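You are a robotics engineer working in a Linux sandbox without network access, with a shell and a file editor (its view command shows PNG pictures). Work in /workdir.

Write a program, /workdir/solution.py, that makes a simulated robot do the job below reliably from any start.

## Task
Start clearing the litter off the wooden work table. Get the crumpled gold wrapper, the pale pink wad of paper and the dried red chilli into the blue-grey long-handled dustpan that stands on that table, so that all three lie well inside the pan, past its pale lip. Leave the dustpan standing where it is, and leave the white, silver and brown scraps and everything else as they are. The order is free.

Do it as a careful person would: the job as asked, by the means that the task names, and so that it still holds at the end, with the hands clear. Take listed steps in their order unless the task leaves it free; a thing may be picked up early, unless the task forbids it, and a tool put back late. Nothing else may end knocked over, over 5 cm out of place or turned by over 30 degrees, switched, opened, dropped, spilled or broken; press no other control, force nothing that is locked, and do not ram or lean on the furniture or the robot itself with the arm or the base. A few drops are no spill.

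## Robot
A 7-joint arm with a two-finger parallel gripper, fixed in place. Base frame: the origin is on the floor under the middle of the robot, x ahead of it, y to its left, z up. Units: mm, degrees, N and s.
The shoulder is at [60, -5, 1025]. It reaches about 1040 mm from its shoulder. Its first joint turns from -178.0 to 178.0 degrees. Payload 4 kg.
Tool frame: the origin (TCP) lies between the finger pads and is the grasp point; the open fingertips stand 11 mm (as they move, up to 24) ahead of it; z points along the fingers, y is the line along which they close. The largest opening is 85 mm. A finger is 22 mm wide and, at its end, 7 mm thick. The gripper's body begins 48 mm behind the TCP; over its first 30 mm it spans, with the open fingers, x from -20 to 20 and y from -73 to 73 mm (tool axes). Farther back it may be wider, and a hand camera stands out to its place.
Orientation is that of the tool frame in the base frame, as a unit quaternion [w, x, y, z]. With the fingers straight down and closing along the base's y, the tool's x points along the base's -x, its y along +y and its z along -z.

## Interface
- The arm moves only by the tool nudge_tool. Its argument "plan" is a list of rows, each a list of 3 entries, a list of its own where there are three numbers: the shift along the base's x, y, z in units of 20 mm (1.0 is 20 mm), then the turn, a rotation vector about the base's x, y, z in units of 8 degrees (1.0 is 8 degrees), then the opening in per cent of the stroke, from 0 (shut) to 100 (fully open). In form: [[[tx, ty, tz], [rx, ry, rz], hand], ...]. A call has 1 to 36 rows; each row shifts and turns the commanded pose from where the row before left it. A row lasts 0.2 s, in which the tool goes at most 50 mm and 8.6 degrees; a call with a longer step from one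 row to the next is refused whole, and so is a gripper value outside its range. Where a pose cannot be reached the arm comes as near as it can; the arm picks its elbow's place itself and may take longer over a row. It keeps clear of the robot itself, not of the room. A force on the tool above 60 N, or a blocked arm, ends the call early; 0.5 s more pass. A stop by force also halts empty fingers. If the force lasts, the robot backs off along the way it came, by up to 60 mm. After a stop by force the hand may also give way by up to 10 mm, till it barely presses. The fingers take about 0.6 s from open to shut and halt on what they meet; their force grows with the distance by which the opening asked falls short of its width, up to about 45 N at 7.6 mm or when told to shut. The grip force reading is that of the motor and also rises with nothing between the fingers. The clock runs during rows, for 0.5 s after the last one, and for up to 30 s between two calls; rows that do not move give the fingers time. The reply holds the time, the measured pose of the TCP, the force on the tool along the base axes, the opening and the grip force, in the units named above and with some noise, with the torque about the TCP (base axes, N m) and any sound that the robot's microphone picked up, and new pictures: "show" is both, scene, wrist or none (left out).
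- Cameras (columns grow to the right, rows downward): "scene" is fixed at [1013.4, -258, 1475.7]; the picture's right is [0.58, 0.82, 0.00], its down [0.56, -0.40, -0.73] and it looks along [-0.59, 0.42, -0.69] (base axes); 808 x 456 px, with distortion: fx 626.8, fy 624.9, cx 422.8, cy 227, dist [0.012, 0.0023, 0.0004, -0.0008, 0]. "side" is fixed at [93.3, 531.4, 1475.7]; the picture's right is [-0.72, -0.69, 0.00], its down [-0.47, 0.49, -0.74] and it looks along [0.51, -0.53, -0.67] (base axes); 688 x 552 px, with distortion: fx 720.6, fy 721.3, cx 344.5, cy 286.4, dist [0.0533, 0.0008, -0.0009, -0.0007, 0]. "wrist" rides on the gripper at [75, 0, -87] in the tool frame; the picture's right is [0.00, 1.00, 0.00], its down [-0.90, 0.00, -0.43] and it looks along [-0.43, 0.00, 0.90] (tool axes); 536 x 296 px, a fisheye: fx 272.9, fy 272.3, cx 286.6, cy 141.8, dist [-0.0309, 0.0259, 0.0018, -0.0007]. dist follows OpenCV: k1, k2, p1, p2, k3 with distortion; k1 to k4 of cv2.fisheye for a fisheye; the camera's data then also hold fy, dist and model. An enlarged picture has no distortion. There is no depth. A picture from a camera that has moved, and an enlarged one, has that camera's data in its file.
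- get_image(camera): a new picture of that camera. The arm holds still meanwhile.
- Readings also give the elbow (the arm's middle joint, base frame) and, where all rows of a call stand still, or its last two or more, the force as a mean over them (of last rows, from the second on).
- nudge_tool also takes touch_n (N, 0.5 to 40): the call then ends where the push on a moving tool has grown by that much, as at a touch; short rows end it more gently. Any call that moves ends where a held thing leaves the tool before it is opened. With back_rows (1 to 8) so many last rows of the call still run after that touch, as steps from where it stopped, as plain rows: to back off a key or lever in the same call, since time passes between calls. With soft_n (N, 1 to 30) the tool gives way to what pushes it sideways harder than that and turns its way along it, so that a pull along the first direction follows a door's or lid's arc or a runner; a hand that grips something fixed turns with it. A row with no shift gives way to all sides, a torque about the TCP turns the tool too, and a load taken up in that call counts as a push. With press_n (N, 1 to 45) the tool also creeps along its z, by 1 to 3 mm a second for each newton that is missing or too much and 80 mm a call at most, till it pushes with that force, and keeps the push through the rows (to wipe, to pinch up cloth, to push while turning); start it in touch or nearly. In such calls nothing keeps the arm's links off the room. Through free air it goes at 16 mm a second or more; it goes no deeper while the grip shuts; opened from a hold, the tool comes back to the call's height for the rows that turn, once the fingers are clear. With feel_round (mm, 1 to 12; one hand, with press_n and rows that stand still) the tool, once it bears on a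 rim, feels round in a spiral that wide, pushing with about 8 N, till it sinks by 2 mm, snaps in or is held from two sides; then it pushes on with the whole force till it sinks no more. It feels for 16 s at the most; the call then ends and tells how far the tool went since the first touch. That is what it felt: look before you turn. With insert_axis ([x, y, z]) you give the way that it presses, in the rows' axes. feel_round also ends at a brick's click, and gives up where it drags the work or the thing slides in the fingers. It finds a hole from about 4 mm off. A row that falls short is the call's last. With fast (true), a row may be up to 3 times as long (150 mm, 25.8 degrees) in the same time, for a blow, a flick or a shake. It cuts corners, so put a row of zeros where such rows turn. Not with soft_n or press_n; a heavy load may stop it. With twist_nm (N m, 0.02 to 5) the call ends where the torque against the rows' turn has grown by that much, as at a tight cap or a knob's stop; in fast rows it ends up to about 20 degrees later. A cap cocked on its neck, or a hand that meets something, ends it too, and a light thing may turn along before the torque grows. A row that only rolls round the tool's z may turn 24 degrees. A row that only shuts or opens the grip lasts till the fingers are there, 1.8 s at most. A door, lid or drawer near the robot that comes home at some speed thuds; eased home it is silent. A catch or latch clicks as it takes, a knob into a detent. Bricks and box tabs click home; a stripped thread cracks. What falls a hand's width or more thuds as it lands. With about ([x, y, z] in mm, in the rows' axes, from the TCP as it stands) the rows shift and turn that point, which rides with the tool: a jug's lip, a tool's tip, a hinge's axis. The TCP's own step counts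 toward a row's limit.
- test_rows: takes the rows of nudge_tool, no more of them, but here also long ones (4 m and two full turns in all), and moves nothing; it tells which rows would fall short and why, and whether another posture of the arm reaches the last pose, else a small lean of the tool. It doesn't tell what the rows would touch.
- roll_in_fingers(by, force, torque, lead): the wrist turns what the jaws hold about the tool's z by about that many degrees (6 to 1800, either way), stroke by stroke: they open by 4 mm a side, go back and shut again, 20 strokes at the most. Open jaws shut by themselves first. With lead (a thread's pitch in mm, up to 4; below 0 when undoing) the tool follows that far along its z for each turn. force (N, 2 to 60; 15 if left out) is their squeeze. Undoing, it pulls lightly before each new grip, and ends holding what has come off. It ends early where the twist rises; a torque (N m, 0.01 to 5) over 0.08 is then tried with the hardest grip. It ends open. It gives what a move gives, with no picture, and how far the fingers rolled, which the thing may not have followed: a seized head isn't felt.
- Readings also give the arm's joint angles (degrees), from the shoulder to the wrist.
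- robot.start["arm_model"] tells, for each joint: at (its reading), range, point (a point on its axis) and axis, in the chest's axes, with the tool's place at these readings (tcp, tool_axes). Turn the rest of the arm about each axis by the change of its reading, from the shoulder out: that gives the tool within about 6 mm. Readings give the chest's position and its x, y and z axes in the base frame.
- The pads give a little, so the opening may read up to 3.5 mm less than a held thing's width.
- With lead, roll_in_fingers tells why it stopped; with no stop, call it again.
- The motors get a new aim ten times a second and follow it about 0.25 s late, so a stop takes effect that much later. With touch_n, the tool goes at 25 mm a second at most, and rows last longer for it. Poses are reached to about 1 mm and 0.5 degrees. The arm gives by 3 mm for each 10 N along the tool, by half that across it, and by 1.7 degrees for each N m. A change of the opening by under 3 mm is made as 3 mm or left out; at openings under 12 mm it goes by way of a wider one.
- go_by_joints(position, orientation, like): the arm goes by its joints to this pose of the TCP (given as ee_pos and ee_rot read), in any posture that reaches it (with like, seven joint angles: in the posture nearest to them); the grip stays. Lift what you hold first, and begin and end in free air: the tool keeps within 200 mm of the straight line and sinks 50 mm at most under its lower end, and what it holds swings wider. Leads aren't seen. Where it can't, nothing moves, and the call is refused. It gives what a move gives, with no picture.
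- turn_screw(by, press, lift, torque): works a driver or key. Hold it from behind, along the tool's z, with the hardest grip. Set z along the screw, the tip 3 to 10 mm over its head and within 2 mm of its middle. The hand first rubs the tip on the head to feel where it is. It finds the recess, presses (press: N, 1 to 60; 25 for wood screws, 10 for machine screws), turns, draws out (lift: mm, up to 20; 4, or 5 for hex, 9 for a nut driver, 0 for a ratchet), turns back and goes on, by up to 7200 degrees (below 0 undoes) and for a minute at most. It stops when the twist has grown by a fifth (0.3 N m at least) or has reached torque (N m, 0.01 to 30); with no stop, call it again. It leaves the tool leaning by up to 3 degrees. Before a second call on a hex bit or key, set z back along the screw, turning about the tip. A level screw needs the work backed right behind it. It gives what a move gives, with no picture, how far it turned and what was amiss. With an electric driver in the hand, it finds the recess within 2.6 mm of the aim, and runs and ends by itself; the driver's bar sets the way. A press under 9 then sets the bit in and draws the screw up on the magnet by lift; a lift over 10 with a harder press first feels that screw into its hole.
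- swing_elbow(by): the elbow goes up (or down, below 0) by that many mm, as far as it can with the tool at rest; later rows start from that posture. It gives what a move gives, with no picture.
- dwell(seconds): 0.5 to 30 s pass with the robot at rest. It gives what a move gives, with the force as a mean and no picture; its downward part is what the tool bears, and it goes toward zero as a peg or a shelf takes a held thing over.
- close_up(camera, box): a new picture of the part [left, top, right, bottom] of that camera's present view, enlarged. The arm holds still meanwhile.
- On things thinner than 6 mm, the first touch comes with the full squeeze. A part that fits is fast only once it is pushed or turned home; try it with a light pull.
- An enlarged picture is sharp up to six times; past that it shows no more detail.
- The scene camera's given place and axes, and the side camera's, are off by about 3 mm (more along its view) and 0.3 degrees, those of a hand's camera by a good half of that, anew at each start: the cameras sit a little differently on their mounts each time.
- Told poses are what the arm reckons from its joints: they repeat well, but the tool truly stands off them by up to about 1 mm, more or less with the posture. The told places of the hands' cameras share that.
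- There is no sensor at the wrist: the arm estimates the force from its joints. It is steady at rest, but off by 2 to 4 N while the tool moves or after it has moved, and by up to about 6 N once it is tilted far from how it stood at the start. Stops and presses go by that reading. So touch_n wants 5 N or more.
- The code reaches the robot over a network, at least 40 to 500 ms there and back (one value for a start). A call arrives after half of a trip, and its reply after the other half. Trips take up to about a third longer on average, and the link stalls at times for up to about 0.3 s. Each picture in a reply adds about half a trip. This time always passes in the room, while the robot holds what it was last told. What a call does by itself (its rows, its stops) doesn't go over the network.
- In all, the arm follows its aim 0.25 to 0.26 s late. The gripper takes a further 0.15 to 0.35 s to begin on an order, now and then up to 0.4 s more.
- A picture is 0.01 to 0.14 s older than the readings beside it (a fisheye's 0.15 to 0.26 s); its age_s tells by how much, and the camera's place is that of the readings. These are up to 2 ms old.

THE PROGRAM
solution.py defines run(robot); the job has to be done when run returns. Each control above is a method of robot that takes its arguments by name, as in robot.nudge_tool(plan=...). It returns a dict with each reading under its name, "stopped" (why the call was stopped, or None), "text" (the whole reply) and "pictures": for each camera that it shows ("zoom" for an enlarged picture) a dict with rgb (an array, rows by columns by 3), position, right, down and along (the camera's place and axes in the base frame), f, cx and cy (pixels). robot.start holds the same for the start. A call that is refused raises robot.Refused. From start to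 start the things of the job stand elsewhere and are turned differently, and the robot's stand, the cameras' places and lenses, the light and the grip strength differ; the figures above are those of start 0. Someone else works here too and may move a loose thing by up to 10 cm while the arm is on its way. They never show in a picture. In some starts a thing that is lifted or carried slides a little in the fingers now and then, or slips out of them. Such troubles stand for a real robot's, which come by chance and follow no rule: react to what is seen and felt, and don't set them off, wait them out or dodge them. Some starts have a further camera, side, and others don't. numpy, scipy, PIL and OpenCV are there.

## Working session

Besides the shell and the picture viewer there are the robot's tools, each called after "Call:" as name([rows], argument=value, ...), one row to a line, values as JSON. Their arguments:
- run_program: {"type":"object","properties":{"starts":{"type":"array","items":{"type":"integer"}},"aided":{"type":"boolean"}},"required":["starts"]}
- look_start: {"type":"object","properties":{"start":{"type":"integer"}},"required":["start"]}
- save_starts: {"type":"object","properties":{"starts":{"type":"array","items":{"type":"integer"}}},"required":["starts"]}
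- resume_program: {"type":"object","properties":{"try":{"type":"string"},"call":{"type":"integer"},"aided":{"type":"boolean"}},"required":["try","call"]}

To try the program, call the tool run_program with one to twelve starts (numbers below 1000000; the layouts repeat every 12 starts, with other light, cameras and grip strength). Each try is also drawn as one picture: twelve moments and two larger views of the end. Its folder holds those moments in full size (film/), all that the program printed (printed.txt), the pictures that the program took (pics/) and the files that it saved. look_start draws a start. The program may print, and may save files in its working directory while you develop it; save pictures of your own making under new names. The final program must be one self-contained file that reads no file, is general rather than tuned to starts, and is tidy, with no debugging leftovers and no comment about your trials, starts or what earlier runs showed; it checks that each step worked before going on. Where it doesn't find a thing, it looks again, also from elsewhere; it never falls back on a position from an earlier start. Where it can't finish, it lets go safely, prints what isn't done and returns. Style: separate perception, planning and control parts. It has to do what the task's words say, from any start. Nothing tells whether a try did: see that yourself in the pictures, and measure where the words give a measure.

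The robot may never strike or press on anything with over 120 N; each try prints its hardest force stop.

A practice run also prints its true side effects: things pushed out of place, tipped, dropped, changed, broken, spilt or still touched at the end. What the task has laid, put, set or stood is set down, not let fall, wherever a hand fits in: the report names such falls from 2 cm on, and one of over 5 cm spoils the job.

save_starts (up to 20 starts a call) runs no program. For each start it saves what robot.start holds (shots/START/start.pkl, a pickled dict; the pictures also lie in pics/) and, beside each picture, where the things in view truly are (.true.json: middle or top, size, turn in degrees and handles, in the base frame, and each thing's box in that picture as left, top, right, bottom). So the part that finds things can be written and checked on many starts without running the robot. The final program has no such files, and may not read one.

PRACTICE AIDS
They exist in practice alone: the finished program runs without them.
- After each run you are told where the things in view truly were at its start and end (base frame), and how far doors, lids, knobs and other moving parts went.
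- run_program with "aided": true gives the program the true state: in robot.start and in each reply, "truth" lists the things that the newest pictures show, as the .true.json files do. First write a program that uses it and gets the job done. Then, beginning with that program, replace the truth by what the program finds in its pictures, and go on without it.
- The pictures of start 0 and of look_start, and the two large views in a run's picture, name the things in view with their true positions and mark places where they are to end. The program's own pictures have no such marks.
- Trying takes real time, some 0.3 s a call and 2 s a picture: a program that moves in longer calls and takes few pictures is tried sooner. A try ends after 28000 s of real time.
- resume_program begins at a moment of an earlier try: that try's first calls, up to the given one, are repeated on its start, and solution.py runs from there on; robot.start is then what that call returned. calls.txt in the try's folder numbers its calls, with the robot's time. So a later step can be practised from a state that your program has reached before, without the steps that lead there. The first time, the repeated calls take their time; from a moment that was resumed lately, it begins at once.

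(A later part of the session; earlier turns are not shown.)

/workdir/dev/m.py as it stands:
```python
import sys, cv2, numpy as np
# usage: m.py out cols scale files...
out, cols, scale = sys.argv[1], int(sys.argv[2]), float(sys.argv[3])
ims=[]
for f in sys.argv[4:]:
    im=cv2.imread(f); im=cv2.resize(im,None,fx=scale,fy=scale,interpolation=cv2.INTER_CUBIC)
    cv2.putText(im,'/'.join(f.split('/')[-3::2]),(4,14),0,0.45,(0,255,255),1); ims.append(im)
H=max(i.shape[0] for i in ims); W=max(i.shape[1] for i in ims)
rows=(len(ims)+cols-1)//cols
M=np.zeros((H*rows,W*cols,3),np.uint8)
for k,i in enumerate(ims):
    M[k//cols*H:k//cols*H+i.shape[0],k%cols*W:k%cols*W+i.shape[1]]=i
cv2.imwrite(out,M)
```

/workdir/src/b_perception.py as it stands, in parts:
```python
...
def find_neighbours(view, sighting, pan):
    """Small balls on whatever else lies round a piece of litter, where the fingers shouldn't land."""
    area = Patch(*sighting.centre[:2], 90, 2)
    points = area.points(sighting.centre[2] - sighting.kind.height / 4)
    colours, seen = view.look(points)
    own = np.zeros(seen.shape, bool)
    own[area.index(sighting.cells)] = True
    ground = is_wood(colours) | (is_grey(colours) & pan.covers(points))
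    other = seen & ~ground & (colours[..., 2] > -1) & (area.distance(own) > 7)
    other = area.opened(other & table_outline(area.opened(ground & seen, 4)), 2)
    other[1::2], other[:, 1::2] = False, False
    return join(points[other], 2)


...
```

Call:
run_program(starts=[5,29,17,41], aided=true)

```text
start 5: the program ran to its end; ended at 1088 s after 495 calls; force stops 0; side effects: none; picture: runs/017_start5/film.png
truly, at the start (base frame, mm): paper wad middle [541.0, 101.0, 793.0], turned -15.0 degrees; blue dustpan top [601.0, 361.0, 783.0], turned -45.0 degrees; toffee wrapper middle [338.0, 123.0, 791.0], turned 104.0 degrees; dried chilli middle [669.0, 137.0, 786.0], turned -5.0 degrees; blue dustpan middle [634.0, 394.0, 1223.0], turned -45.0 degrees; paper scrap middle [753.0, 88.0, 781.0], its own corners [[778.0, 79.0, 780.0], [766.0, 101.0, 783.0], [733.0, 116.0, 786.0], [741.0, 61.0, 780.0]], 100% lying open; seed husk middle [764.0, 226.0, 783.0], turned 73.0 degrees
truly, at the end (base frame, mm): paper wad middle [513.0, 120.0, 792.0], turned -29.0 degrees; blue dustpan top [601.0, 361.0, 783.0], turned -45.0 degrees; toffee wrapper middle [338.0, 123.0, 791.0], turned 104.0 degrees; dried chilli middle [670.0, 138.0, 786.0], turned -4.0 degrees; paper scrap middle [753.0, 88.0, 781.0], its own corners [[778.0, 79.0, 780.0], [766.0, 101.0, 783.0], [733.0, 116.0, 786.0], [741.0, 61.0, 780.0]], 100% lying open; seed husk middle [764.0, 226.0, 783.0], turned 73.0 degrees; blue dustpan middle [634.0, 394.0, 1223.0], turned -45.0 degrees; seed husk middle [856.0, -35.0, 783.0], turned -21.0 degrees; foil shred middle [460.0, 488.0, 783.0], turned -68.0 degrees; paper wad middle [898.0, 304.0, 797.0], turned 135.0 degrees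; milk biscuit wrapper middle [955.0, 106.0, 797.0], turned -131.0 degrees
truly, parts that move: grey bin lid button slides from 0 (shut) to 4 (open) mm: -0 at the start, -0 to -0 on the way, -0 at the end; bristles turns from -50 (shut) to 50 (open) degrees: -0.9 at the start, -0.9 to -0.9 on the way, -0.9 at the end; bristles turns from -50 (shut) to 50 (open) degrees: 0 at the start, 0 to 0 on the way, 0 at the end; bristles turns from -50 (shut) to 50 (open) degrees: -0.9 at the start, -0.9 to -0.9 on the way, -0.9 at the end; bristles turns from -50 (shut) to 50 (open) degrees: 0 at the start, 0 to 0 on the way, 0 at the end

start 29: the program ran to its end; ended at 897 s after 476 calls; force stops 0; side effects: none; picture: runs/017_start29/film.png
truly, at the start (base frame, mm): paper wad middle [541.0, 101.0, 793.0], turned -15.0 degrees; blue dustpan top [601.0, 361.0, 783.0], turned -45.0 degrees; toffee wrapper middle [338.0, 123.0, 791.0], turned 104.0 degrees; dried chilli middle [669.0, 137.0, 786.0], turned -5.0 degrees; blue dustpan middle [634.0, 394.0, 1223.0], turned -45.0 degrees; foil shred middle [460.0, 488.0, 783.0], turned -68.0 degrees; paper wad middle [332.0, 530.0, 796.0], turned 10.0 degrees; grey bin lid button middle [503.0, 651.0, 1079.0], slid to -0.0 (shut 0.0, open 4.0)
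truly, at the end (base frame, mm): paper wad middle [491.0, 190.0, 793.0], turned -81.0 degrees; blue dustpan top [601.0, 361.0, 783.0], turned -45.0 degrees; toffee wrapper middle [338.0, 123.0, 791.0], turned 104.0 degrees; dried chilli middle [669.0, 137.0, 786.0], turned -5.0 degrees; paper scrap middle [753.0, 88.0, 781.0], its own corners [[778.0, 79.0, 780.0], [766.0, 101.0, 783.0], [733.0, 116.0, 786.0], [741.0, 61.0, 780.0]], 100% lying open; seed husk middle [764.0, 226.0, 783.0], turned 73.0 degrees; blue dustpan middle [634.0, 394.0, 1223.0], turned -45.0 degrees; seed husk middle [856.0, -35.0, 783.0], turned -21.0 degrees; paper wad middle [898.0, 304.0, 797.0], turned 135.0 degrees; milk biscuit wrapper middle [955.0, 106.0, 797.0], turned -131.0 degrees
truly, parts that move: grey bin lid button slides from 0 (shut) to 4 (open) mm: -0 at the start, -0 to -0 on the way, -0 at the end

start 17: the program ran to its end; ended at 1030 s after 491 calls; force stops 0; side effects: paper wad was let fall 5 cm into its place; picture: runs/017_start17/film.png
truly, at the start (base frame, mm): paper wad middle [541.0, 101.0, 793.0], turned -15.0 degrees; blue dustpan top [601.0, 361.0, 783.0], turned -45.0 degrees; toffee wrapper middle [338.0, 123.0, 791.0], turned 104.0 degrees; dried chilli middle [669.0, 137.0, 786.0], turned -5.0 degrees; blue dustpan middle [634.0, 394.0, 1223.0], turned -45.0 degrees; foil shred middle [460.0, 488.0, 783.0], turned -68.0 degrees; paper scrap middle [753.0, 88.0, 781.0], its own corners [[778.0, 79.0, 780.0], [766.0, 101.0, 783.0], [733.0, 116.0, 786.0], [741.0, 61.0, 780.0]], 100% lying open; seed husk middle [764.0, 226.0, 783.0], turned 73.0 degrees
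truly, at the end (base frame, mm): paper wad middle [521.0, 110.0, 793.0], turned -170.0 degrees; blue dustpan top [601.0, 361.0, 783.0], turned -45.0 degrees; toffee wrapper middle [338.0, 123.0, 791.0], turned 104.0 degrees; dried chilli middle [669.0, 138.0, 786.0], turned -5.0 degrees; paper scrap middle [753.0, 88.0, 781.0], its own corners [[778.0, 79.0, 780.0], [766.0, 101.0, 783.0], [733.0, 116.0, 786.0], [741.0, 61.0, 780.0]], 100% lying open; seed husk middle [764.0, 226.0, 783.0], turned 73.0 degrees; blue dustpan middle [634.0, 394.0, 1223.0], turned -45.0 degrees; foil shred middle [460.0, 488.0, 783.0], turned -68.0 degrees; paper wad middle [898.0, 304.0, 797.0], turned 135.0 degrees; milk biscuit wrapper middle [955.0, 106.0, 797.0], turned -131.0 degrees
truly, parts that move: grey bin lid button slides from 0 (shut) to 4 (open) mm: -0 at the start, -0 to -0 on the way, -0 at the end; bristles turns from -50 (shut) to 50 (open) degrees: -0.9 at the start, -0.9 to -0.9 on the way, -0.9 at the end; bristles turns from -50 (shut) to 50 (open) degrees: 0 at the start, 0 to 0 on the way, 0 at the end; bristles turns from -50 (shut) to 50 (open) degrees: -0.9 at the start, -0.9 to -0.9 on the way, -0.9 at the end

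start 41: the program ran to its end; ended at 1077 s after 499 calls; force stops 0; side effects: none; picture: runs/017_start41/film.png
truly, at the start (base frame, mm): paper wad middle [541.0, 101.0, 793.0], turned -15.0 degrees; blue dustpan top [601.0, 361.0, 783.0], turned -45.0 degrees; toffee wrapper middle [338.0, 123.0, 791.0], turned 104.0 degrees; dried chilli middle [669.0, 137.0, 786.0], turned -5.0 degrees; paper scrap middle [753.0, 88.0, 781.0], its own corners [[778.0, 79.0, 780.0], [766.0, 101.0, 783.0], [733.0, 116.0, 786.0], [741.0, 61.0, 780.0]], 100% lying open; seed husk middle [764.0, 226.0, 783.0], turned 73.0 degrees; blue dustpan middle [634.0, 394.0, 1223.0], turned -45.0 degrees
truly, at the end (base frame, mm): paper wad middle [523.0, 105.0, 793.0], turned 9.0 degrees; blue dustpan top [601.0, 361.0, 783.0], turned -45.0 degrees; toffee wrapper middle [338.0, 123.0, 791.0], turned 104.0 degrees; dried chilli middle [669.0, 137.0, 786.0], turned -5.0 degrees; paper scrap middle [753.0, 88.0, 781.0], its own corners [[778.0, 79.0, 780.0], [766.0, 101.0, 783.0], [733.0, 116.0, 786.0], [741.0, 61.0, 780.0]], 100% lying open; seed husk middle [764.0, 226.0, 783.0], turned 73.0 degrees; blue dustpan middle [634.0, 394.0, 1223.0], turned -45.0 degrees; foil shred middle [460.0, 488.0, 783.0], turned -68.0 degrees; paper wad middle [898.0, 304.0, 797.0], turned 135.0 degrees; milk biscuit wrapper middle [955.0, 106.0, 797.0], turned -131.0 degrees
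```

```bash
cd /workdir; cat runs/017_*/dbg.txt | grep '^EXP' | sed 's/^EXP a//' | sort -n | cut -c1-150 | sed 's/felt0 //; s/the fingers//'
```

```text
EXP setback the arm didn't get there: stopped in row 2: the held thing left the tool; the commanded pose is now the measured one
1 x-2.6 slow tilt0 z793.0 felt1 | w29.9 dz1.4 lift29.9 carry29.9  39:40.8/4,36:37.6/6,32:35.5/9,29:33.7/14,26:32.0/19,22:30.8/24,19:29.9/33,16:29.9/33
1 x0.0 fast tilt0 z793.0 felt1 pax1 px3.5 py-1.6 q0.98 | w30.8 dz1.6 lift30.5 carry30.5  
5 x-1.3 slow tilt0 z793.0 felt1 pax-2 px3.0 py-0.5 q0.99 | w30.5 dz1.1 lift30.5 carry24.3  42:42.9/2,39:40.5/3,36:38.3/5,32:35.6/8,29:33.5/12,26:32.1/
6 x-0.9 slow tilt0 z793.0 felt1 pax15 px4.4 py-1.2 q0.99 | w27.3 dz1.8 lift27.3 carry24.8  45:46.4/1,42:43.2/2,39:40.5/3,36:37.5/6,32:35.6/8,29:33.5/1
6 x-2.4 slow tilt0 z793.0 felt11 | w28.8 dz2.6 lift26.9 carry26.9  39:41.3/4,36:37.2/3,32:34.3/6,29:32.4/9,26:30.5/14,22:28.8/19,19:28.8/20,16:28.8/20
6 x1.9 slow tilt0 z793.0 felt1 pax-15 px3.3 py-2.0 q0.98 | w30.7 dz1.4 lift30.7 carry26.9  42:43.9/3,39:40.1/3,36:37.7/5,32:35.5/9,29:33.6/12,26:31.9/
6 x2.0 slow tilt0 z793.0 felt1 pax-2 px3.9 py0.4 q0.98 | w30.1 dz0.3 lift30.1 carry30.1  39:40.0/4,36:40.3/5,32:35.5/8,29:33.3/12,26:31.7/17,22:30.4/2
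10 x0.4 slow tilt0 z793.0 felt1 pax24 px3.4 py-1.6 q0.96 | w24.8 dz1.1 lift24.8 carry24.8  42:43.2/2,39:40.5/2,36:36.5/1,32:34.0/5,29:32.1/8,26:28.9/8
15 x-2.1 fast tilt0 z793.0 felt1 pax-3 px4.4 py-0.1 q0.98 | w0.0 dz1.6 LOST nothing flew88 
15 x1.0 slow tilt0 z793.0 felt1 pax-4 px4.0 py0.3 q0.98 | w24.8 dz0.2 lift24.8 carry24.8  32:40.8/2,29:34.7/14,26:28.5/8,22:26.9/15,19:24.8/21,16:24.8
17 x1.9 slow tilt0 z793.0 felt1 pax17 px5.7 py-0.3 q0.97 | w21.6 dz0.8 lift21.6 carry21.6  29:30.4/2,26:27.5/5,22:26.0/8,19:24.0/14,16:22.8/22,12:21.6
19 x-1.5 slow tilt106 z792.0 pax2 px-4.3 py-3.7 q0.61 | w28.8 dz0.9 lift28.8 carry28.8  39:40.3/1,32:34.3/6,29:32.4/9,26:30.5/14,22:29.3/20,19:2
20 x-1.6 fast tilt0 z793.0 felt1 pax-5 px2.9 py-0.5 q0.98 | w27.3 dz1.4 lift26.5 carry26.5  
25 x0.7 slow tilt0 z793.0 felt1 pax-3 px2.9 py-0.8 q0.98 | w23.6 dz0.4 lift23.6 carry23.6  52:52.9/0,36:36.7/2,32:34.0/3,29:30.8/6,26:28.7/9,22:26.9/1
26 x2.6 fast tilt0 z793.0 felt1 pax-2 px3.7 py-3.6 q0.99 | w26.5 dz0.0 lift24.3 carry21.9  
27 x-2.3 fast tilt0 z793.0 felt1 pax-2 px4.8 py-1.8 q0.99 | w25.3 dz2.2 lift24.8 carry24.8  
29 x-2.9 fast tilt106 z792.0 pax4 px-3.2 py-3.8 q0.68 | w17.5 dz1.2 lift17.3 carry17.3  
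33 x2.4 fast tilt0 z793.0 felt1 pax-7 px3.4 py-0.5 q0.99 | w26.5 dz1.1 lift26.5 carry24.3  
35 x0.6 slow tilt0 z793.0 felt1 pax-7 px4.1 py0.8 q0.99 | w20.3 dz-0.3 lift20.3 carry20.3  36:38.1/1,26:29.6/4,22:24.3/4,19:22.4/13,16:21.6/17,12:20.3
38 x-2.0 slow tilt0 z793.0 felt1 pax-6 px3.8 py-1.2 q0.99 | w26.5 dz0.5 lift26.5 carry26.5  39:39.7/1,36:36.7/4,32:34.3/4,29:32.1/7,26:30.0/11,22:28.4
39 x-1.9 slow tilt0 z793.0 felt1 pax11 px4.1 py-0.9 q0.99 | w26.5 dz1.7 lift26.5 carry26.5  36:37.3/2,32:34.0/5,29:32.1/8,26:30.0/11,22:28.4/16,19:27.
43 x-2.9 fast tilt0 z793.0 felt1 pax7 px5.4 py-1.2 q0.99 | w26.9 dz1.4 lift26.9 carry26.9  
45 x-2.3 slow tilt0 z793.0 pax-1 px-0.4 py-1.5 q0.98 | w27.6 dz1.0 lift27.6 carry27.6  39:39.6/2,36:36.5/3,32:34.8/4,29:31.9/7,26:30.0/12,22:28.
47 x2.1 slow tilt0 z793.0 felt1 | w26.0 dz1.5 lift26.0 carry26.0  39:39.6/2,36:36.4/3,32:34.0/5,29:31.6/9,26:29.9/11,22:28.1/18,19:27.2/23,16:26.0/32,
49 x0.0 slow tilt0 z793.0 felt1 pax-8 px3.6 py-0.8 q0.99 | w27.2 dz0.4 lift27.2 carry27.2  39:39.7/1,36:36.8/1,32:33.6/5,29:32.0/10,26:29.6/12,22:28.5
58 x-2.1 slow tilt0 z793.0 felt1 pax22 px4.6 py-1.3 q0.95 | w21.9 dz0.5 lift21.9 carry21.9  29:30.0/3,26:28.1/5,22:25.7/9,19:24.0/12,16:23.2/17,12:21.
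59 x-2.5 fast tilt0 z793.0 felt1 pax10 px-1.5 py-2.3 q0.94 | w20.4 dz-0.3 lift20.4 carry20.4  
61 x1.8 fast tilt114 z792.0 pax-10 px0.6 py-4.0 q0.27 | w17.3 dz-0.3 lift16.8 carry16.8  
62 x-2.1 slow tilt0 z793.0 felt1 pax-0 px4.8 py-1.3 q0.98 | w22.1 dz0.7 lift22.1 carry22.1  29:30.4/2,26:34.7/2,22:25.3/8,19:23.7/13,16:22.1/22,12:22.
63 x-1.6 slow tilt0 z793.0 felt1 pax8 px5.4 py-1.8 q0.96 | w21.6 dz0.3 lift21.6 carry21.6  29:30.0/1,26:27.3/5,22:25.1/9,19:23.5/12,16:22.7/17,12:21.6
65 x-1.4 slow tilt0 z793.0 felt1 pax-5 px1.4 py-0.8 q0.91 | w21.2 dz0.4 lift21.2 carry21.2  29:30.4/2,26:27.2/5,22:25.7/8,19:23.6/13,16:21.9/23,12:21.
65 x1.1 slow tilt50 z795.0 felt1 pax57 px1.7 py1.2 q0.67 | w16.0 dz0.6 lift16.0 carry16.0  39:40.0/0,22:31.7/0,19:22.1/7,16:18.9/8,12:17.3/16,
68 x-2.4 fast tilt0 z793.0 felt1 pax-9 px1.8 py0.5 q0.98 | w23.2 dz-0.2 lift22.7 carry22.7  
68 x0.5 slow tilt0 z793.0 felt1 pax-2 px2.2 py-0.8 q0.98 | w20.4 dz-0.2 lift20.4 carry20.4  26:27.2/4,22:24.8/8,19:23.1/12,16:21.9/19,12:20.4/31,
69 x-1.1 slow tilt114 z792.0 felt1 pax6 px2.5 py-2.9 q0.87 | w17.3 dz0.4 lift17.3 carry16.8  22:31.9/2,19:21.1/5,16:19.2/11,12:18.5/14,
69 x-1.3 fast tilt0 z793.0 felt1 pax-11 px3.7 py-1.0 q0.97 | w23.3 dz-0.3 lift22.8 carry19.7  
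69 x0.9 slow tilt0 z793.0 felt1 pax-4 px3.3 py-0.0 q0.98 | w22.1 dz0.7 lift22.1 carry22.1  32:41.9/0,26:27.2/5,22:24.8/10,19:23.7/13,16:22.1/21,12:22.
72 x-1.1 slow tilt0 z793.0 | w21.9 dz0.3 lift21.9 carry21.3  29:30.0/3,26:28.1/4,22:25.7/10,19:24.0/14,16:22.7/18,12:21.9/25,
74 x-2.4 fast tilt114 z792.0 | w16.8 dz-0.1 lift16.8 carry16.8  
74 x0.4 slow tilt0 z793.0 felt1 pax-3 px1.3 py0.5 q0.98 | w20.7 dz0.4 lift20.7 carry20.7  26:27.2/5,22:24.8/8,19:23.6/13,16:21.9/21,12:20.7/33,
75 x2.5 slow tilt0 z793.0 felt1 pax7 px4.6 py-3.4 q0.98 | w21.3 dz1.7 lift21.3 carry20.8  29:30.0/2,26:27.5/4,22:25.7/7,19:23.5/12,16:22.4/17,12:21.3/
80 x0.1 slow tilt0 z793.0 felt1 pax-8 px2.7 py0.9 q0.97 | w21.9 dz0.3 lift21.9 carry21.9  29:30.0/3,26:28.1/4,22:25.7/9,19:24.0/13,16:22.7/19,12:21.9/
88 x-2.7 fast tilt114 z792.0 felt1 pax-3 px-3.4 py-4.5 q0.41 | w16.8 dz1.8 lift16.8 carry16.8  
88 x-2.8 slow tilt0 z793.0 felt1 | w20.7 dz0.3 lift20.7 carry20.7  32:36.0/0,29:29.9/4,26:28.1/6,22:26.0/10,19:24.5/15,16:21.9/20,12:20.7/32,
89 x-1.2 fast tilt0 z793.0 felt1 pax-1 px3.8 py-0.4 q0.98 | w21.6 dz-0.1 lift21.9 carry21.9  
90 x0.0 slow tilt0 z793.0 pax-3 px3.9 py-0.5 q0.99 | w22.7 dz-0.5 lift22.7 carry22.7  29:31.7/5,26:29.1/1,22:25.6/10,19:23.7/15,16:22.7/22,12:22
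90 x0.0 slow tilt0 z793.0 pax-4 px0.3 py-2.3 q0.98 | w23.3 dz0.5 lift23.3 carry23.3  26:28.1/5,22:25.9/10,19:24.5/14,16:23.3/21,12:23.3/20,
90 x0.0 slow tilt0 z793.0 felt1 pax-3 px4.2 py-1.5 q0.98 | w21.9 dz0.4 lift21.9 carry21.9  29:30.0/2,26:28.1/5,22:25.7/10,19:24.3/13,16:23.2/19,12:21.
90 x0.0 slow tilt0 z793.0 felt1 pax-4 px2.2 py-0.6 q0.98 | w21.6 dz0.8 lift21.6 carry21.6  29:29.9/3,26:27.5/6,22:25.7/10,19:24.0/15,16:22.8/23,12:21.
90 x0.9 fast tilt0 z793.0 felt1 pax14 px-1.5 py-3.4 q0.91 | w21.6 dz2.3 lift21.6 carry21.6  
90 x2.9 slow tilt0 z793.0 felt1 pax-5 px3.8 py-0.3 q0.98 | w22.4 dz-0.1 lift22.4 carry22.4  29:30.4/1,26:27.5/5,22:25.3/9,19:23.7/14,16:22.4/22,12:22.
102 x-2.3 fast tilt0 z793.0 felt1 pax-3 px2.1 py-1.4 q0.98 | w21.9 dz0.2 lift21.9 carry21.9  
102 x2.5 slow tilt114 z792.0 felt1 pax4 px-0.4 py-3.5 q0.83 | w16.8 dz1.9 lift16.8 carry16.8  19:21.1/5,16:18.7/10,12:18.0/14,
103 x1.9 slow tilt0 z868.0 felt1 | w21.6 dz0.8 lift21.6 carry21.6  29:29.9/3,26:27.5/6,22:25.7/10,19:24.0/15,16:22.8/21,12:21.6/31,
104 x1.0 slow tilt0 z793.0 felt1 pax-5 px1.8 py-0.1 q0.98 | w21.9 dz1.0 lift21.9 carry21.9  26:27.5/6,22:25.7/10,19:24.0/15,16:22.8/22,12:21.9/32,
115 x-2.3 fast tilt0 z793.0 felt1 pax0 px5.0 py-1.5 q0.99 | w22.7 dz1.1 lift22.7 carry22.4  
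116 x-1.1 fast tilt0 z793.0 felt1 pax-4 px2.2 py-0.7 q0.98 | w21.6 dz0.1 lift21.6 carry21.6  
119 x-1.4 fast tilt0 z793.0 felt1 pax-4 px2.9 py-1.0 q0.98 | w20.8 dz-0.1 lift20.8 carry20.8  
121 x-0.8 slow tilt0 z793.0 felt3 pax-2 px4.4 py-1.8 q0.98 | w22.7 dz0.4 lift22.7 carry22.7  29:30.4/3,26:35.2/0,22:25.6/12,19:24.0/16,16:22.7/23,12:2
121 x-2.2 fast tilt0 z793.0 | w22.4 dz0.7 lift22.4 carry22.4  
121 x0.9 slow tilt0 z793.0 felt1 pax-8 px1.0 py0.2 q0.98 | w22.4 dz0.5 lift22.4 carry22.4  26:28.0/13,22:25.3/10,19:23.7/16,16:22.4/22,12:22.4/22,
122 x-0.5 slow tilt26 z794.0 felt1 pax-14 px2.3 py1.2 q1.00 | w21.9 dz0.1 lift21.9 carry21.9  29:29.9/3,26:27.5/6,22:25.7/10,19:24.0/15,16:22.8/23,12:
125 x-0.5 slow tilt0 z793.0 felt1 pax-4 px3.6 py0.1 q0.99 | w22.7 dz0.5 lift22.7 carry22.7  29:31.7/4,26:28.5/6,22:25.6/11,19:24.0/16,16:22.7/22,12:22
125 x0.7 slow tilt114 z792.0 felt1 pax1 px-1.8 py-3.3 q0.54 | w22.8 dz0.3 lift22.3 carry22.3  32:33.1/2,29:30.5/4,26:28.1/5,22:25.7/9,19:24.0/14,16:22
128 x-1.2 slow tilt0 z793.0 | w23.3 dz-0.5 lift23.3 carry23.3  29:38.9/0,26:28.1/5,22:25.7/10,19:24.5/13,16:23.3/20,12:23.3/19,
130 x2.0 slow tilt106 z792.0 pax-10 px-1.9 py-4.9 q0.49 | w22.8 dz0.8 lift22.3 carry22.3  29:31.9/6,26:27.6/4,22:25.7/8,19:24.0/13,16:22.8/20,12
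132 x0.0 fast tilt0 z793.0 felt1 pax-3 px1.9 py-0.2 q0.98 | w0.0 dz-0.1 LOST nothing flew154 
133 x-0.2 fast tilt0 z793.0 pax3 px4.6 py2.1 q0.91 | w0.0 dz1.7 LOST nothing flew108 
133 x0.6 fast tilt0 z793.0 felt1 pax-5 px4.6 py1.3 q0.97 | w0.0 dz-0.3 LOST nothing flew76 
134 x1.3 fast tilt0 z793.0 felt1 pax-3 px4.0 py-0.8 q0.98 | w0.0 dz0.2 LOST nothing flew115 
137 x-2.9 fast tilt0 z793.0 felt1 pax4 px3.9 py-2.5 q0.99 | w0.0 dz-0.2 LOST nothing flew112 
138 x-1.1 slow tilt50 z795.0 felt1 pax11 px1.3 py-1.9 q0.95 | w22.7 dz0.9 lift22.4 carry22.4  29:30.0/3,26:28.1/5,22:25.9/10,19:24.8/13,16:23.5/18,12:
138 x1.7 slow tilt50 z795.0 felt1 pax26 px-8.8 py-1.3 q0.39 | w20.8 dz0.3 lift20.8 carry20.5  29:30.0/2,26:27.5/4,22:25.1/7,19:23.5/12,16:21.9/16,12:2
138 x2.2 fast tilt50 z795.0 felt1 pax52 px1.4 py0.4 q0.69 | w18.9 dz-0.2 lift18.9 carry18.9  
141 x2.6 slow tilt0 z793.0 felt1 pax1 px3.9 py-1.8 q0.98 | w30.0 dz0.9 lift30.0 carry30.0  42:44.3/1,39:42.1/1,36:38.1/5,32:35.9/8,29:34.0/11,26:32.1/
142 x0.8 fast tilt0 z793.0 pax-7 px1.5 py-0.3 q0.99 | w31.2 dz1.7 lift30.5 carry22.1  
143 x0.5 fast tilt114 z792.0 | w22.3 dz0.1 lift22.3 carry22.3  
146 x1.4 slow tilt0 z793.0 pax-5 px1.8 py-0.2 q0.98 | w29.6 dz1.8 lift29.6 carry29.6  39:40.0/4,36:38.1/6,32:35.5/9,29:33.2/13,26:31.6/19,22:30.
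147 x2.5 slow tilt0 z793.0 felt1 pax-3 px1.9 py-0.6 q0.99 | w29.6 dz2.0 lift29.6 carry29.6  42:43.2/2,39:40.5/4,36:38.4/6,32:35.2/10,29:33.2/14,26:31.
150 x-2.1 fast tilt0 z793.0 felt1 pax-4 px3.8 py-0.7 q0.97 | w31.7 dz0.7 lift31.7 carry31.7  
150 x0.6 slow tilt0 z793.0 felt12 pax-6 px3.7 py-0.7 q0.85 | w0.0 dz7.2 LOST nothing flew5 19:20.1/2,
150 x2.6 slow tilt26 z794.0 felt1 pax-7 px2.9 py-2.1 q0.95 | w15.9 dz-0.2 lift16.5 carry16.5  36:36.5/2,22:23.2/1,19:20.8/4,16:18.9/8,12:17.6/12,
151 x-2.3 slow tilt114 z792.0 felt1 pax6 px2.3 py-2.8 q0.84 | w0.0 dz1.4 LOST nothing flew33 
151 x-2.7 slow tilt114 z792.0 | w25.9 dz0.9 lift25.7 carry25.7  32:33.6/4,29:30.7/6,26:29.3/9,22:27.6/13,19:25.9/20,16:25.9/19,12:25.9/20,
152 x-2.6 fast tilt0 z793.0 felt1 | w29.6 dz1.7 lift29.6 carry29.6  
156 x-2.6 slow tilt0 z793.0 pax18 px8.4 py2.9 q0.95 | w31.7 dz1.4 lift31.2 carry27.6  42:43.7/6,39:39.6/20,36:38.4/5,32:36.5/8,29:33.6/14,26:31.
161 x1.6 slow tilt0 z793.0 pax7 px3.2 py1.3 q0.97 | w31.7 dz0.9 lift31.7 carry21.1  42:43.2/2,39:42.5/7,36:37.9/6,32:36.0/9,29:33.6/13,26:32.9/1
163 x-0.6 slow tilt114 z792.0 felt1 pax-1 px0.4 py-2.2 q0.72 | w25.9 dz1.1 lift25.7 carry25.7  36:39.1/2,29:31.7/5,26:29.3/10,22:27.6/14,19:25.9/20,16
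164 x-2.8 slow tilt0 z793.0 pax-21 px-13.9 py8.1 q0.22 | w31.7 dz0.2 lift31.2 carry31.2  52:52.8/0,39:42.0/2,36:37.9/6,32:35.5/9,29:33.6/12,26:3
165 x-1.6 fast tilt0 z793.0 felt1 pax3 px3.6 py-1.4 q0.99 | w30.5 dz0.4 lift30.5 carry16.5  
166 x0.9 slow tilt0 z793.0 felt1 pax-27 px6.4 py1.2 q0.82 | w30.7 dz0.6 lift30.7 carry30.7  39:41.6/11,36:40.0/16,32:35.5/8,29:33.6/13,26:31.7/21,22:3
168 x-2.4 slow tilt0 z793.0 felt1 pax-5 px3.7 py-0.8 q0.99 | w31.3 dz1.9 lift31.3 carry31.3  42:43.2/2,39:40.8/4,36:38.3/6,32:36.5/8,29:34.0/14,26:32.
170 x1.9 slow tilt26 z794.0 felt1 | w16.0 dz0.3 lift16.0 carry16.0  22:23.2/1,19:20.3/5,16:18.9/9,12:17.3/15,
174 x-3.0 slow tilt0 z793.0 felt1 pax-3 px1.3 py-0.1 q0.98 | w29.9 dz2.1 lift29.6 carry29.6  42:43.5/2,39:40.8/4,36:38.1/7,32:36.0/10,29:34.0/14,26:32
178 x1.3 slow tilt26 z794.0 felt1 pax2 px2.5 py2.7 q0.74 | w16.0 dz-0.1 lift16.0 carry16.0  16:18.4/10,12:17.3/15,
```

```bash
cd /workdir; grep -B2 -A2 'z868' runs/017_*/dbg.txt | cut -c1-170; grep -B2 -A1 'setback' runs/017_*/dbg.txt | cut -c1-170; grep -B1 -A1 'felt1[12]' runs/017_*/dbg.txt | cut -c1-170
```

```text
runs/017_start17/dbg.txt-EXP a90 x0.9 fast tilt0 z793.0 felt1 pax14 px-1.5 py-3.4 q0.91 | w21.6 dz2.3 lift21.6 carry21.6  
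runs/017_start17/dbg.txt-EXP a174 x-3.0 slow tilt0 z793.0 felt1 pax-3 px1.3 py-0.1 q0.98 | w29.9 dz2.1 lift29.6 carry29.6  42:43.5/2,39:40.8/4,36:38.1/7,32:36.0/10,29:34.
runs/017_start17/dbg.txt:EXP a103 x1.9 slow tilt0 z868.0 felt1 | w21.6 dz0.8 lift21.6 carry21.6  29:29.9/3,26:27.5/6,22:25.7/10,19:24.0/15,16:22.8/21,12:21.6/31,
runs/017_start17/dbg.txt-EXP a132 x0.0 fast tilt0 z793.0 felt1 pax-3 px1.9 py-0.2 q0.98 | w0.0 dz-0.1 LOST nothing flew154 
runs/017_start17/dbg.txt-EXP a1 x-2.6 slow tilt0 z793.0 felt1 | w29.9 dz1.4 lift29.9 carry29.9  39:40.8/4,36:37.6/6,32:35.5/9,29:33.7/14,26:32.0/19,22:30.8/24,19:29.9/33,
runs/017_start29/dbg.txt-EXP a43 x-2.9 fast tilt0 z793.0 felt1 pax7 px5.4 py-1.2 q0.99 | w26.9 dz1.4 lift26.9 carry26.9  
runs/017_start29/dbg.txt-EXP a62 x-2.1 slow tilt0 z793.0 felt1 pax-0 px4.8 py-1.3 q0.98 | w22.1 dz0.7 lift22.1 carry22.1  29:30.4/2,26:34.7/2,22:25.3/8,19:23.7/13,16:22.1
runs/017_start29/dbg.txt:EXP setback the arm didn't get there: stopped in row 2: the held thing left the tool; the commanded pose is now the measured one
runs/017_start29/dbg.txt-EXP a115 x-2.3 fast tilt0 z793.0 felt1 pax0 px5.0 py-1.5 q0.99 | w22.7 dz1.1 lift22.7 carry22.4  
runs/017_start17/dbg.txt-EXP a133 x0.6 fast tilt0 z793.0 felt1 pax-5 px4.6 py1.3 q0.97 | w0.0 dz-0.3 LOST nothing flew76 
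runs/017_start17/dbg.txt:EXP a150 x0.6 slow tilt0 z793.0 felt12 pax-6 px3.7 py-0.7 q0.85 | w0.0 dz7.2 LOST nothing flew5 19:20.1/2,
runs/017_start17/dbg.txt-EXP a65 x-1.4 slow tilt0 z793.0 felt1 pax-5 px1.4 py-0.8 q0.91 | w21.2 dz0.4 lift21.2 carry21.2  29:30.4/2,26:27.2/5,22:25.7/8,19:23.6/13,16:21.9
--
runs/017_start5/dbg.txt-EXP a133 x-0.2 fast tilt0 z793.0 felt0 pax3 px4.6 py2.1 q0.91 | w0.0 dz1.7 LOST nothing flew108 
runs/017_start5/dbg.txt:EXP a6 x-2.4 slow tilt0 z793.0 felt11 | w28.8 dz2.6 lift26.9 carry26.9  39:41.3/4,36:37.2/3,32:34.3/6,29:32.4/9,26:30.5/14,22:28.8/19,19:28.8/20,1
runs/017_start5/dbg.txt-EXP a6 x1.9 slow tilt0 z793.0 felt1 pax-15 px3.3 py-2.0 q0.98 | w30.7 dz1.4 lift30.7 carry26.9  42:43.9/3,39:40.1/3,36:37.7/5,32:35.5/9,29:33.6/12
```

```bash
cd /workdir; grep -v '^track' runs/015_start34/dbg.txt | cut -c1-150 | head -60; ls runs/015_start34/pics/*wrist.png | head -40 | xargs -n1 basename | tr '\n' ' '
```

```text
travel 0 [ 502.  198. 1139.  -81.    0.    0.] maxz 1139.0
pan [639.3 321.8 785.7 314.9] 0.94
travel 0 [433.  32. 810. -81.   0.   0.] maxz 1139.0
look dried red chilli [423.1  20.4 791.7] 99 1.0 shift 14.6 op 46 cost 1.6 23
travel 0 [424.  21. 810. -81.   0.   0.] maxz 885.0
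look dried red chilli [422.8  20.2 791.7] 99 1.0 shift 0.4 op 43 cost 1.3 26
travel 0 [424.  20. 810. -81.   0.   0.] maxz 885.0
felt 780.0904217337808 True [424.8  19.9 801.9 -80.9   0.1  -0.1]
grip 14.0 [424.6  19.8 804.6 -80.9   0.1  -0.1]
travel 0 [605. 288. 808. -46.   0.   0.] maxz 848.0
drop [  0. -48.] [ 0.8  0.3 -0.6  0.4 -0.2 -0.2] 14.0 [ 29.6  54.3   4.2  64.9  -4.   60.8 -70.8]
travel 0 [251. 426. 798.  79.   0.   0.] maxz 874.0
look gold wrapper [238.  421.6 792.1] 148 1.0 shift 15.7 op 85 cost 6.6 146
travel 0 [236. 423. 798.  62.   0.   0.] maxz 873.0
look gold wrapper [233.1 417.5 792.1] 136 0.73 shift 6.4 op 85 cost 6.1 173
travel 0 [234. 417. 798.  50.   0.   0.] maxz 874.0
felt 780.0048936638456 True [233.1 417.3 790.6  50.3   0.3   0.2]
grip 59.6 [233.3 418.1 802.4  50.8  -0.1   0.2]
travel 0 [665. 296. 807.  14.  -5.  -5.] maxz 849.0
SETBACK gold wrapper the arm didn't get there: stopped in row 17: the held thing left the tool; the commanded pose is now the measured one [513. 307. 
travel 0 [ 677. -157.  804.    5.    0.    0.] maxz 879.0
SETBACK pink wad it isn't where it was seen [ 677. -158.  878.    5.   -0.    0.]
travel 0 [522. 279. 801. -75.   0.   0.] maxz 878.0
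look gold wrapper [535.2 278.  795. ] 164 0.5 shift 10.6 op 85 cost 8.9 129
travel 0 [533. 278. 802.  78.  -1.  -5.] maxz 877.0
SETBACK gold wrapper it isn't where it was seen [531. 272. 876.  78.  -1.  -5.]
travel 0 [ 677. -157.  804.    6.    0.    0.] maxz 879.0
SETBACK pink wad it isn't where it was seen [ 676. -156.  879.    6.   -0.   -0.]
travel 0 [ 680.  -65. 1150.   69.  -18.    0.] maxz 1150.0
travel 0 [522. 279. 801. 103.   0.   0.] maxz 1150.0
look gold wrapper [529.5 264.  795. ] 88 0.98 shift 16.4 op 85 cost 8.1 135
travel 0 [529. 265. 799.   2.  -5.  -0.] maxz 876.0
look gold wrapper [534.2 281.5 792. ] 147 0.26 shift 18.4 op 85 cost 9.3 139
travel 0 [534. 281. 801.  61.   0.   0.] maxz 876.0
look gold wrapper [512.9 257.5 795. ] 65 0.75 shift 32.2 op 85 cost 14.3 250
travel 0 [514. 260. 798. -21.   0.   0.] maxz 877.0
look gold wrapper [537.2 277.  792. ] 170 0.25 shift 31.3 op 85 cost 7.6 184
travel 0 [537. 277. 801.  84.   0.   0.] maxz 876.0
look gold wrapper [521.8 262.9 795. ] 74 0.8 shift 21.0 op 85 cost 13.3 118
SETBACK gold wrapper the looks at it don't agree [538. 277. 876.  84.  -0.   0.]
travel 0 [ 490.  435. 1150.   90.   -9.  -16.] maxz 1150.0
travel 0 [ 550.  185. 1150.   96.    0.    0.] maxz 1150.0
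travel 0 [ 360.  435. 1150.  100.    0.    0.] maxz 1150.0
travel 0 [ 440.  435. 1150.   64.   -9.  -16.] maxz 1151.0
travel 0 [ 420.  185. 1150.  102.    0.    0.] maxz 1150.0
travel 0 [ 620.   65. 1150.   82.   -9.  -16.] maxz 1151.0
travel 0 [ 550.  -65. 1150.   97.    0.    0.] maxz 1150.0
travel 0 [ 680.  -65. 1150.   69.  -18.    0.] maxz 1150.0
travel 0 [ 110.  435. 1150.   68.    0.    0.] maxz 1150.0
travel 0 [ 620. -315. 1150.   76.  -18.    0.] maxz 1150.0
travel 0 [ 677. -157.  804.    8.    0.    0.] maxz 1150.0
SETBACK pink wad it isn't where it was seen [ 678. -157.  878.    8.   -0.    0.]
travel 0 [523. 279. 801. 103.   0.   0.] maxz 878.0
look gold wrapper [529.5 264.6 795. ] 87 0.98 shift 15.9 op 85 cost 7.9 32
travel 0 [529. 266. 801.   1.   0.   0.] maxz 877.0
SETBACK gold wrapper it isn't where it was seen [530. 266. 876.   1.   0.  -0.]
travel 0 [ 490.  435. 1150.   30.  -18.    0.] maxz 1150.0
travel 0 [ 490.  245. 1150.   15.   -9.  -16.] maxz 1150.0
travel 0 [ 360.  375. 1150.    6.    0.    0.] maxz 1150.0
travel 0 [ 360.  245. 1150.   -6.    0.    0.] maxz 1150.0
000_wrist.png 003_wrist.png 006_wrist.png 009_wrist.png 016_wrist.png 020_wrist.png 032_wrist.png 034_wrist.png 043_wrist.png 050_wrist.png 054_wrist.png 057_wrist.png 060_wrist.png 064_wrist.png 067_wrist.png 070_wrist.png 075_wrist.png 077_wrist.png 080_wrist.png 082_wrist.png 085_wrist.png 088_wrist.png 091_wrist.png 095_wrist.png 099_wrist.png 103_wrist.png 107_wrist.png 111_wrist.png 115_wrist.png 119_wrist.png 123_wrist.png 128_wrist.png 132_wrist.png 135_wrist.png 138_wrist.png 140_wrist.png 145_wrist.png 148_wrist.png 152_wrist.png 156_wrist.png 
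```

```bash
cd /workdir; P=runs/015_start34/pics; python3 dev/m.py /tmp/a.png 3 1 $P/003_wrist.png $P/032_wrist.png $P/034_wrist.png $P/043_wrist.png $P/050_wrist.png $P/054_wrist.png $P/057_wrist.png $P/060_wrist.png $P/075_wrist.png $P/077_wrist.png $P/080_wrist.png $P/082_wrist.png; cat dev/t14.py
```

```text
from rp import *
np.set_printoptions(precision=2,suppress=True,linewidth=200)
kind={'wad':S.WAD,'wrap':S.WRAPPER,'chilli':S.CHILLI}[sys.argv[1]]
pan=S.Pan(5000,5000,780,0); ims=[]
orig=S.colour_likeness; log=[]
def cl(kind,inside,around,in_pan):
    r=orig(kind,inside,around,in_pan)
    if len(around)>=10:
        c=np.median(inside,0); log.append((r,f"n{len(inside)} like{r:.2f} col{c} around{np.median(around,0)} contrast{np.median(S.hue_distance(around,c))/S.hue_distance(np.array(kind.hue),S.WOOD_HUE):.2f} ground{np.mean(S.is_wood(around)|S.is_grey(around)):.2f} off{S.off_pink(c):.3f} light,dark{np.percentile(inside[:,2],[85,30])}"))
    return r
S.colour_likeness=cl
for r in sys.argv[3:]:
    for f in sorted(glob.glob(f'/workdir/runs/{r}/pics/*_wrist.png')):
        v=wrist_view(f,50)
        if not 868<v.tcp[2]<895: continue
        c=v.tcp+v.R[:,2]*85; log.clear()
        F=S.find_litter(v,kind,pan,S.Patch(*c[:2],70,1.2))
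        if not F or S.norm(F[0].centre[:2]-c[:2])>30 or F[0].quality>float(sys.argv[2]): continue
        print(r,f[-13:-10],f'q{F[0].quality:.2f}',max(log)[1])
        area=S.Patch(*c[:2],60,0.5); pts=area.points(780+kind.height/2); cc,rr,_=S.project(v.camera,pts)
        rgb=cv2.remap(v.camera['rgb'],np.float32(cc),np.float32(rr),cv2.INTER_CUBIC)[...,::-1]
        rgb=np.clip((rgb/255.)**0.55*255,0,255).astype(np.uint8).copy()
        m=np.zeros(rgb.shape[:2],np.uint8); m[area.index(F[0].cells)]=1; m=cv2.morphologyEx(m,cv2.MORPH_CLOSE,np.ones((4,4)))
        cv2.drawContours(rgb,cv2.findContours(m,cv2.RETR_EXTERNAL,cv2.CHAIN_APPROX_NONE)[0],-1,(0,255,0),1)
        cv2.putText(rgb,f'{r[9:]} {f[-13:-10]} q{F[0].quality:.2f}',(2,12),0,0.4,(0,255,255),1); ims.append(rgb)
tile(ims[:18],6)
```

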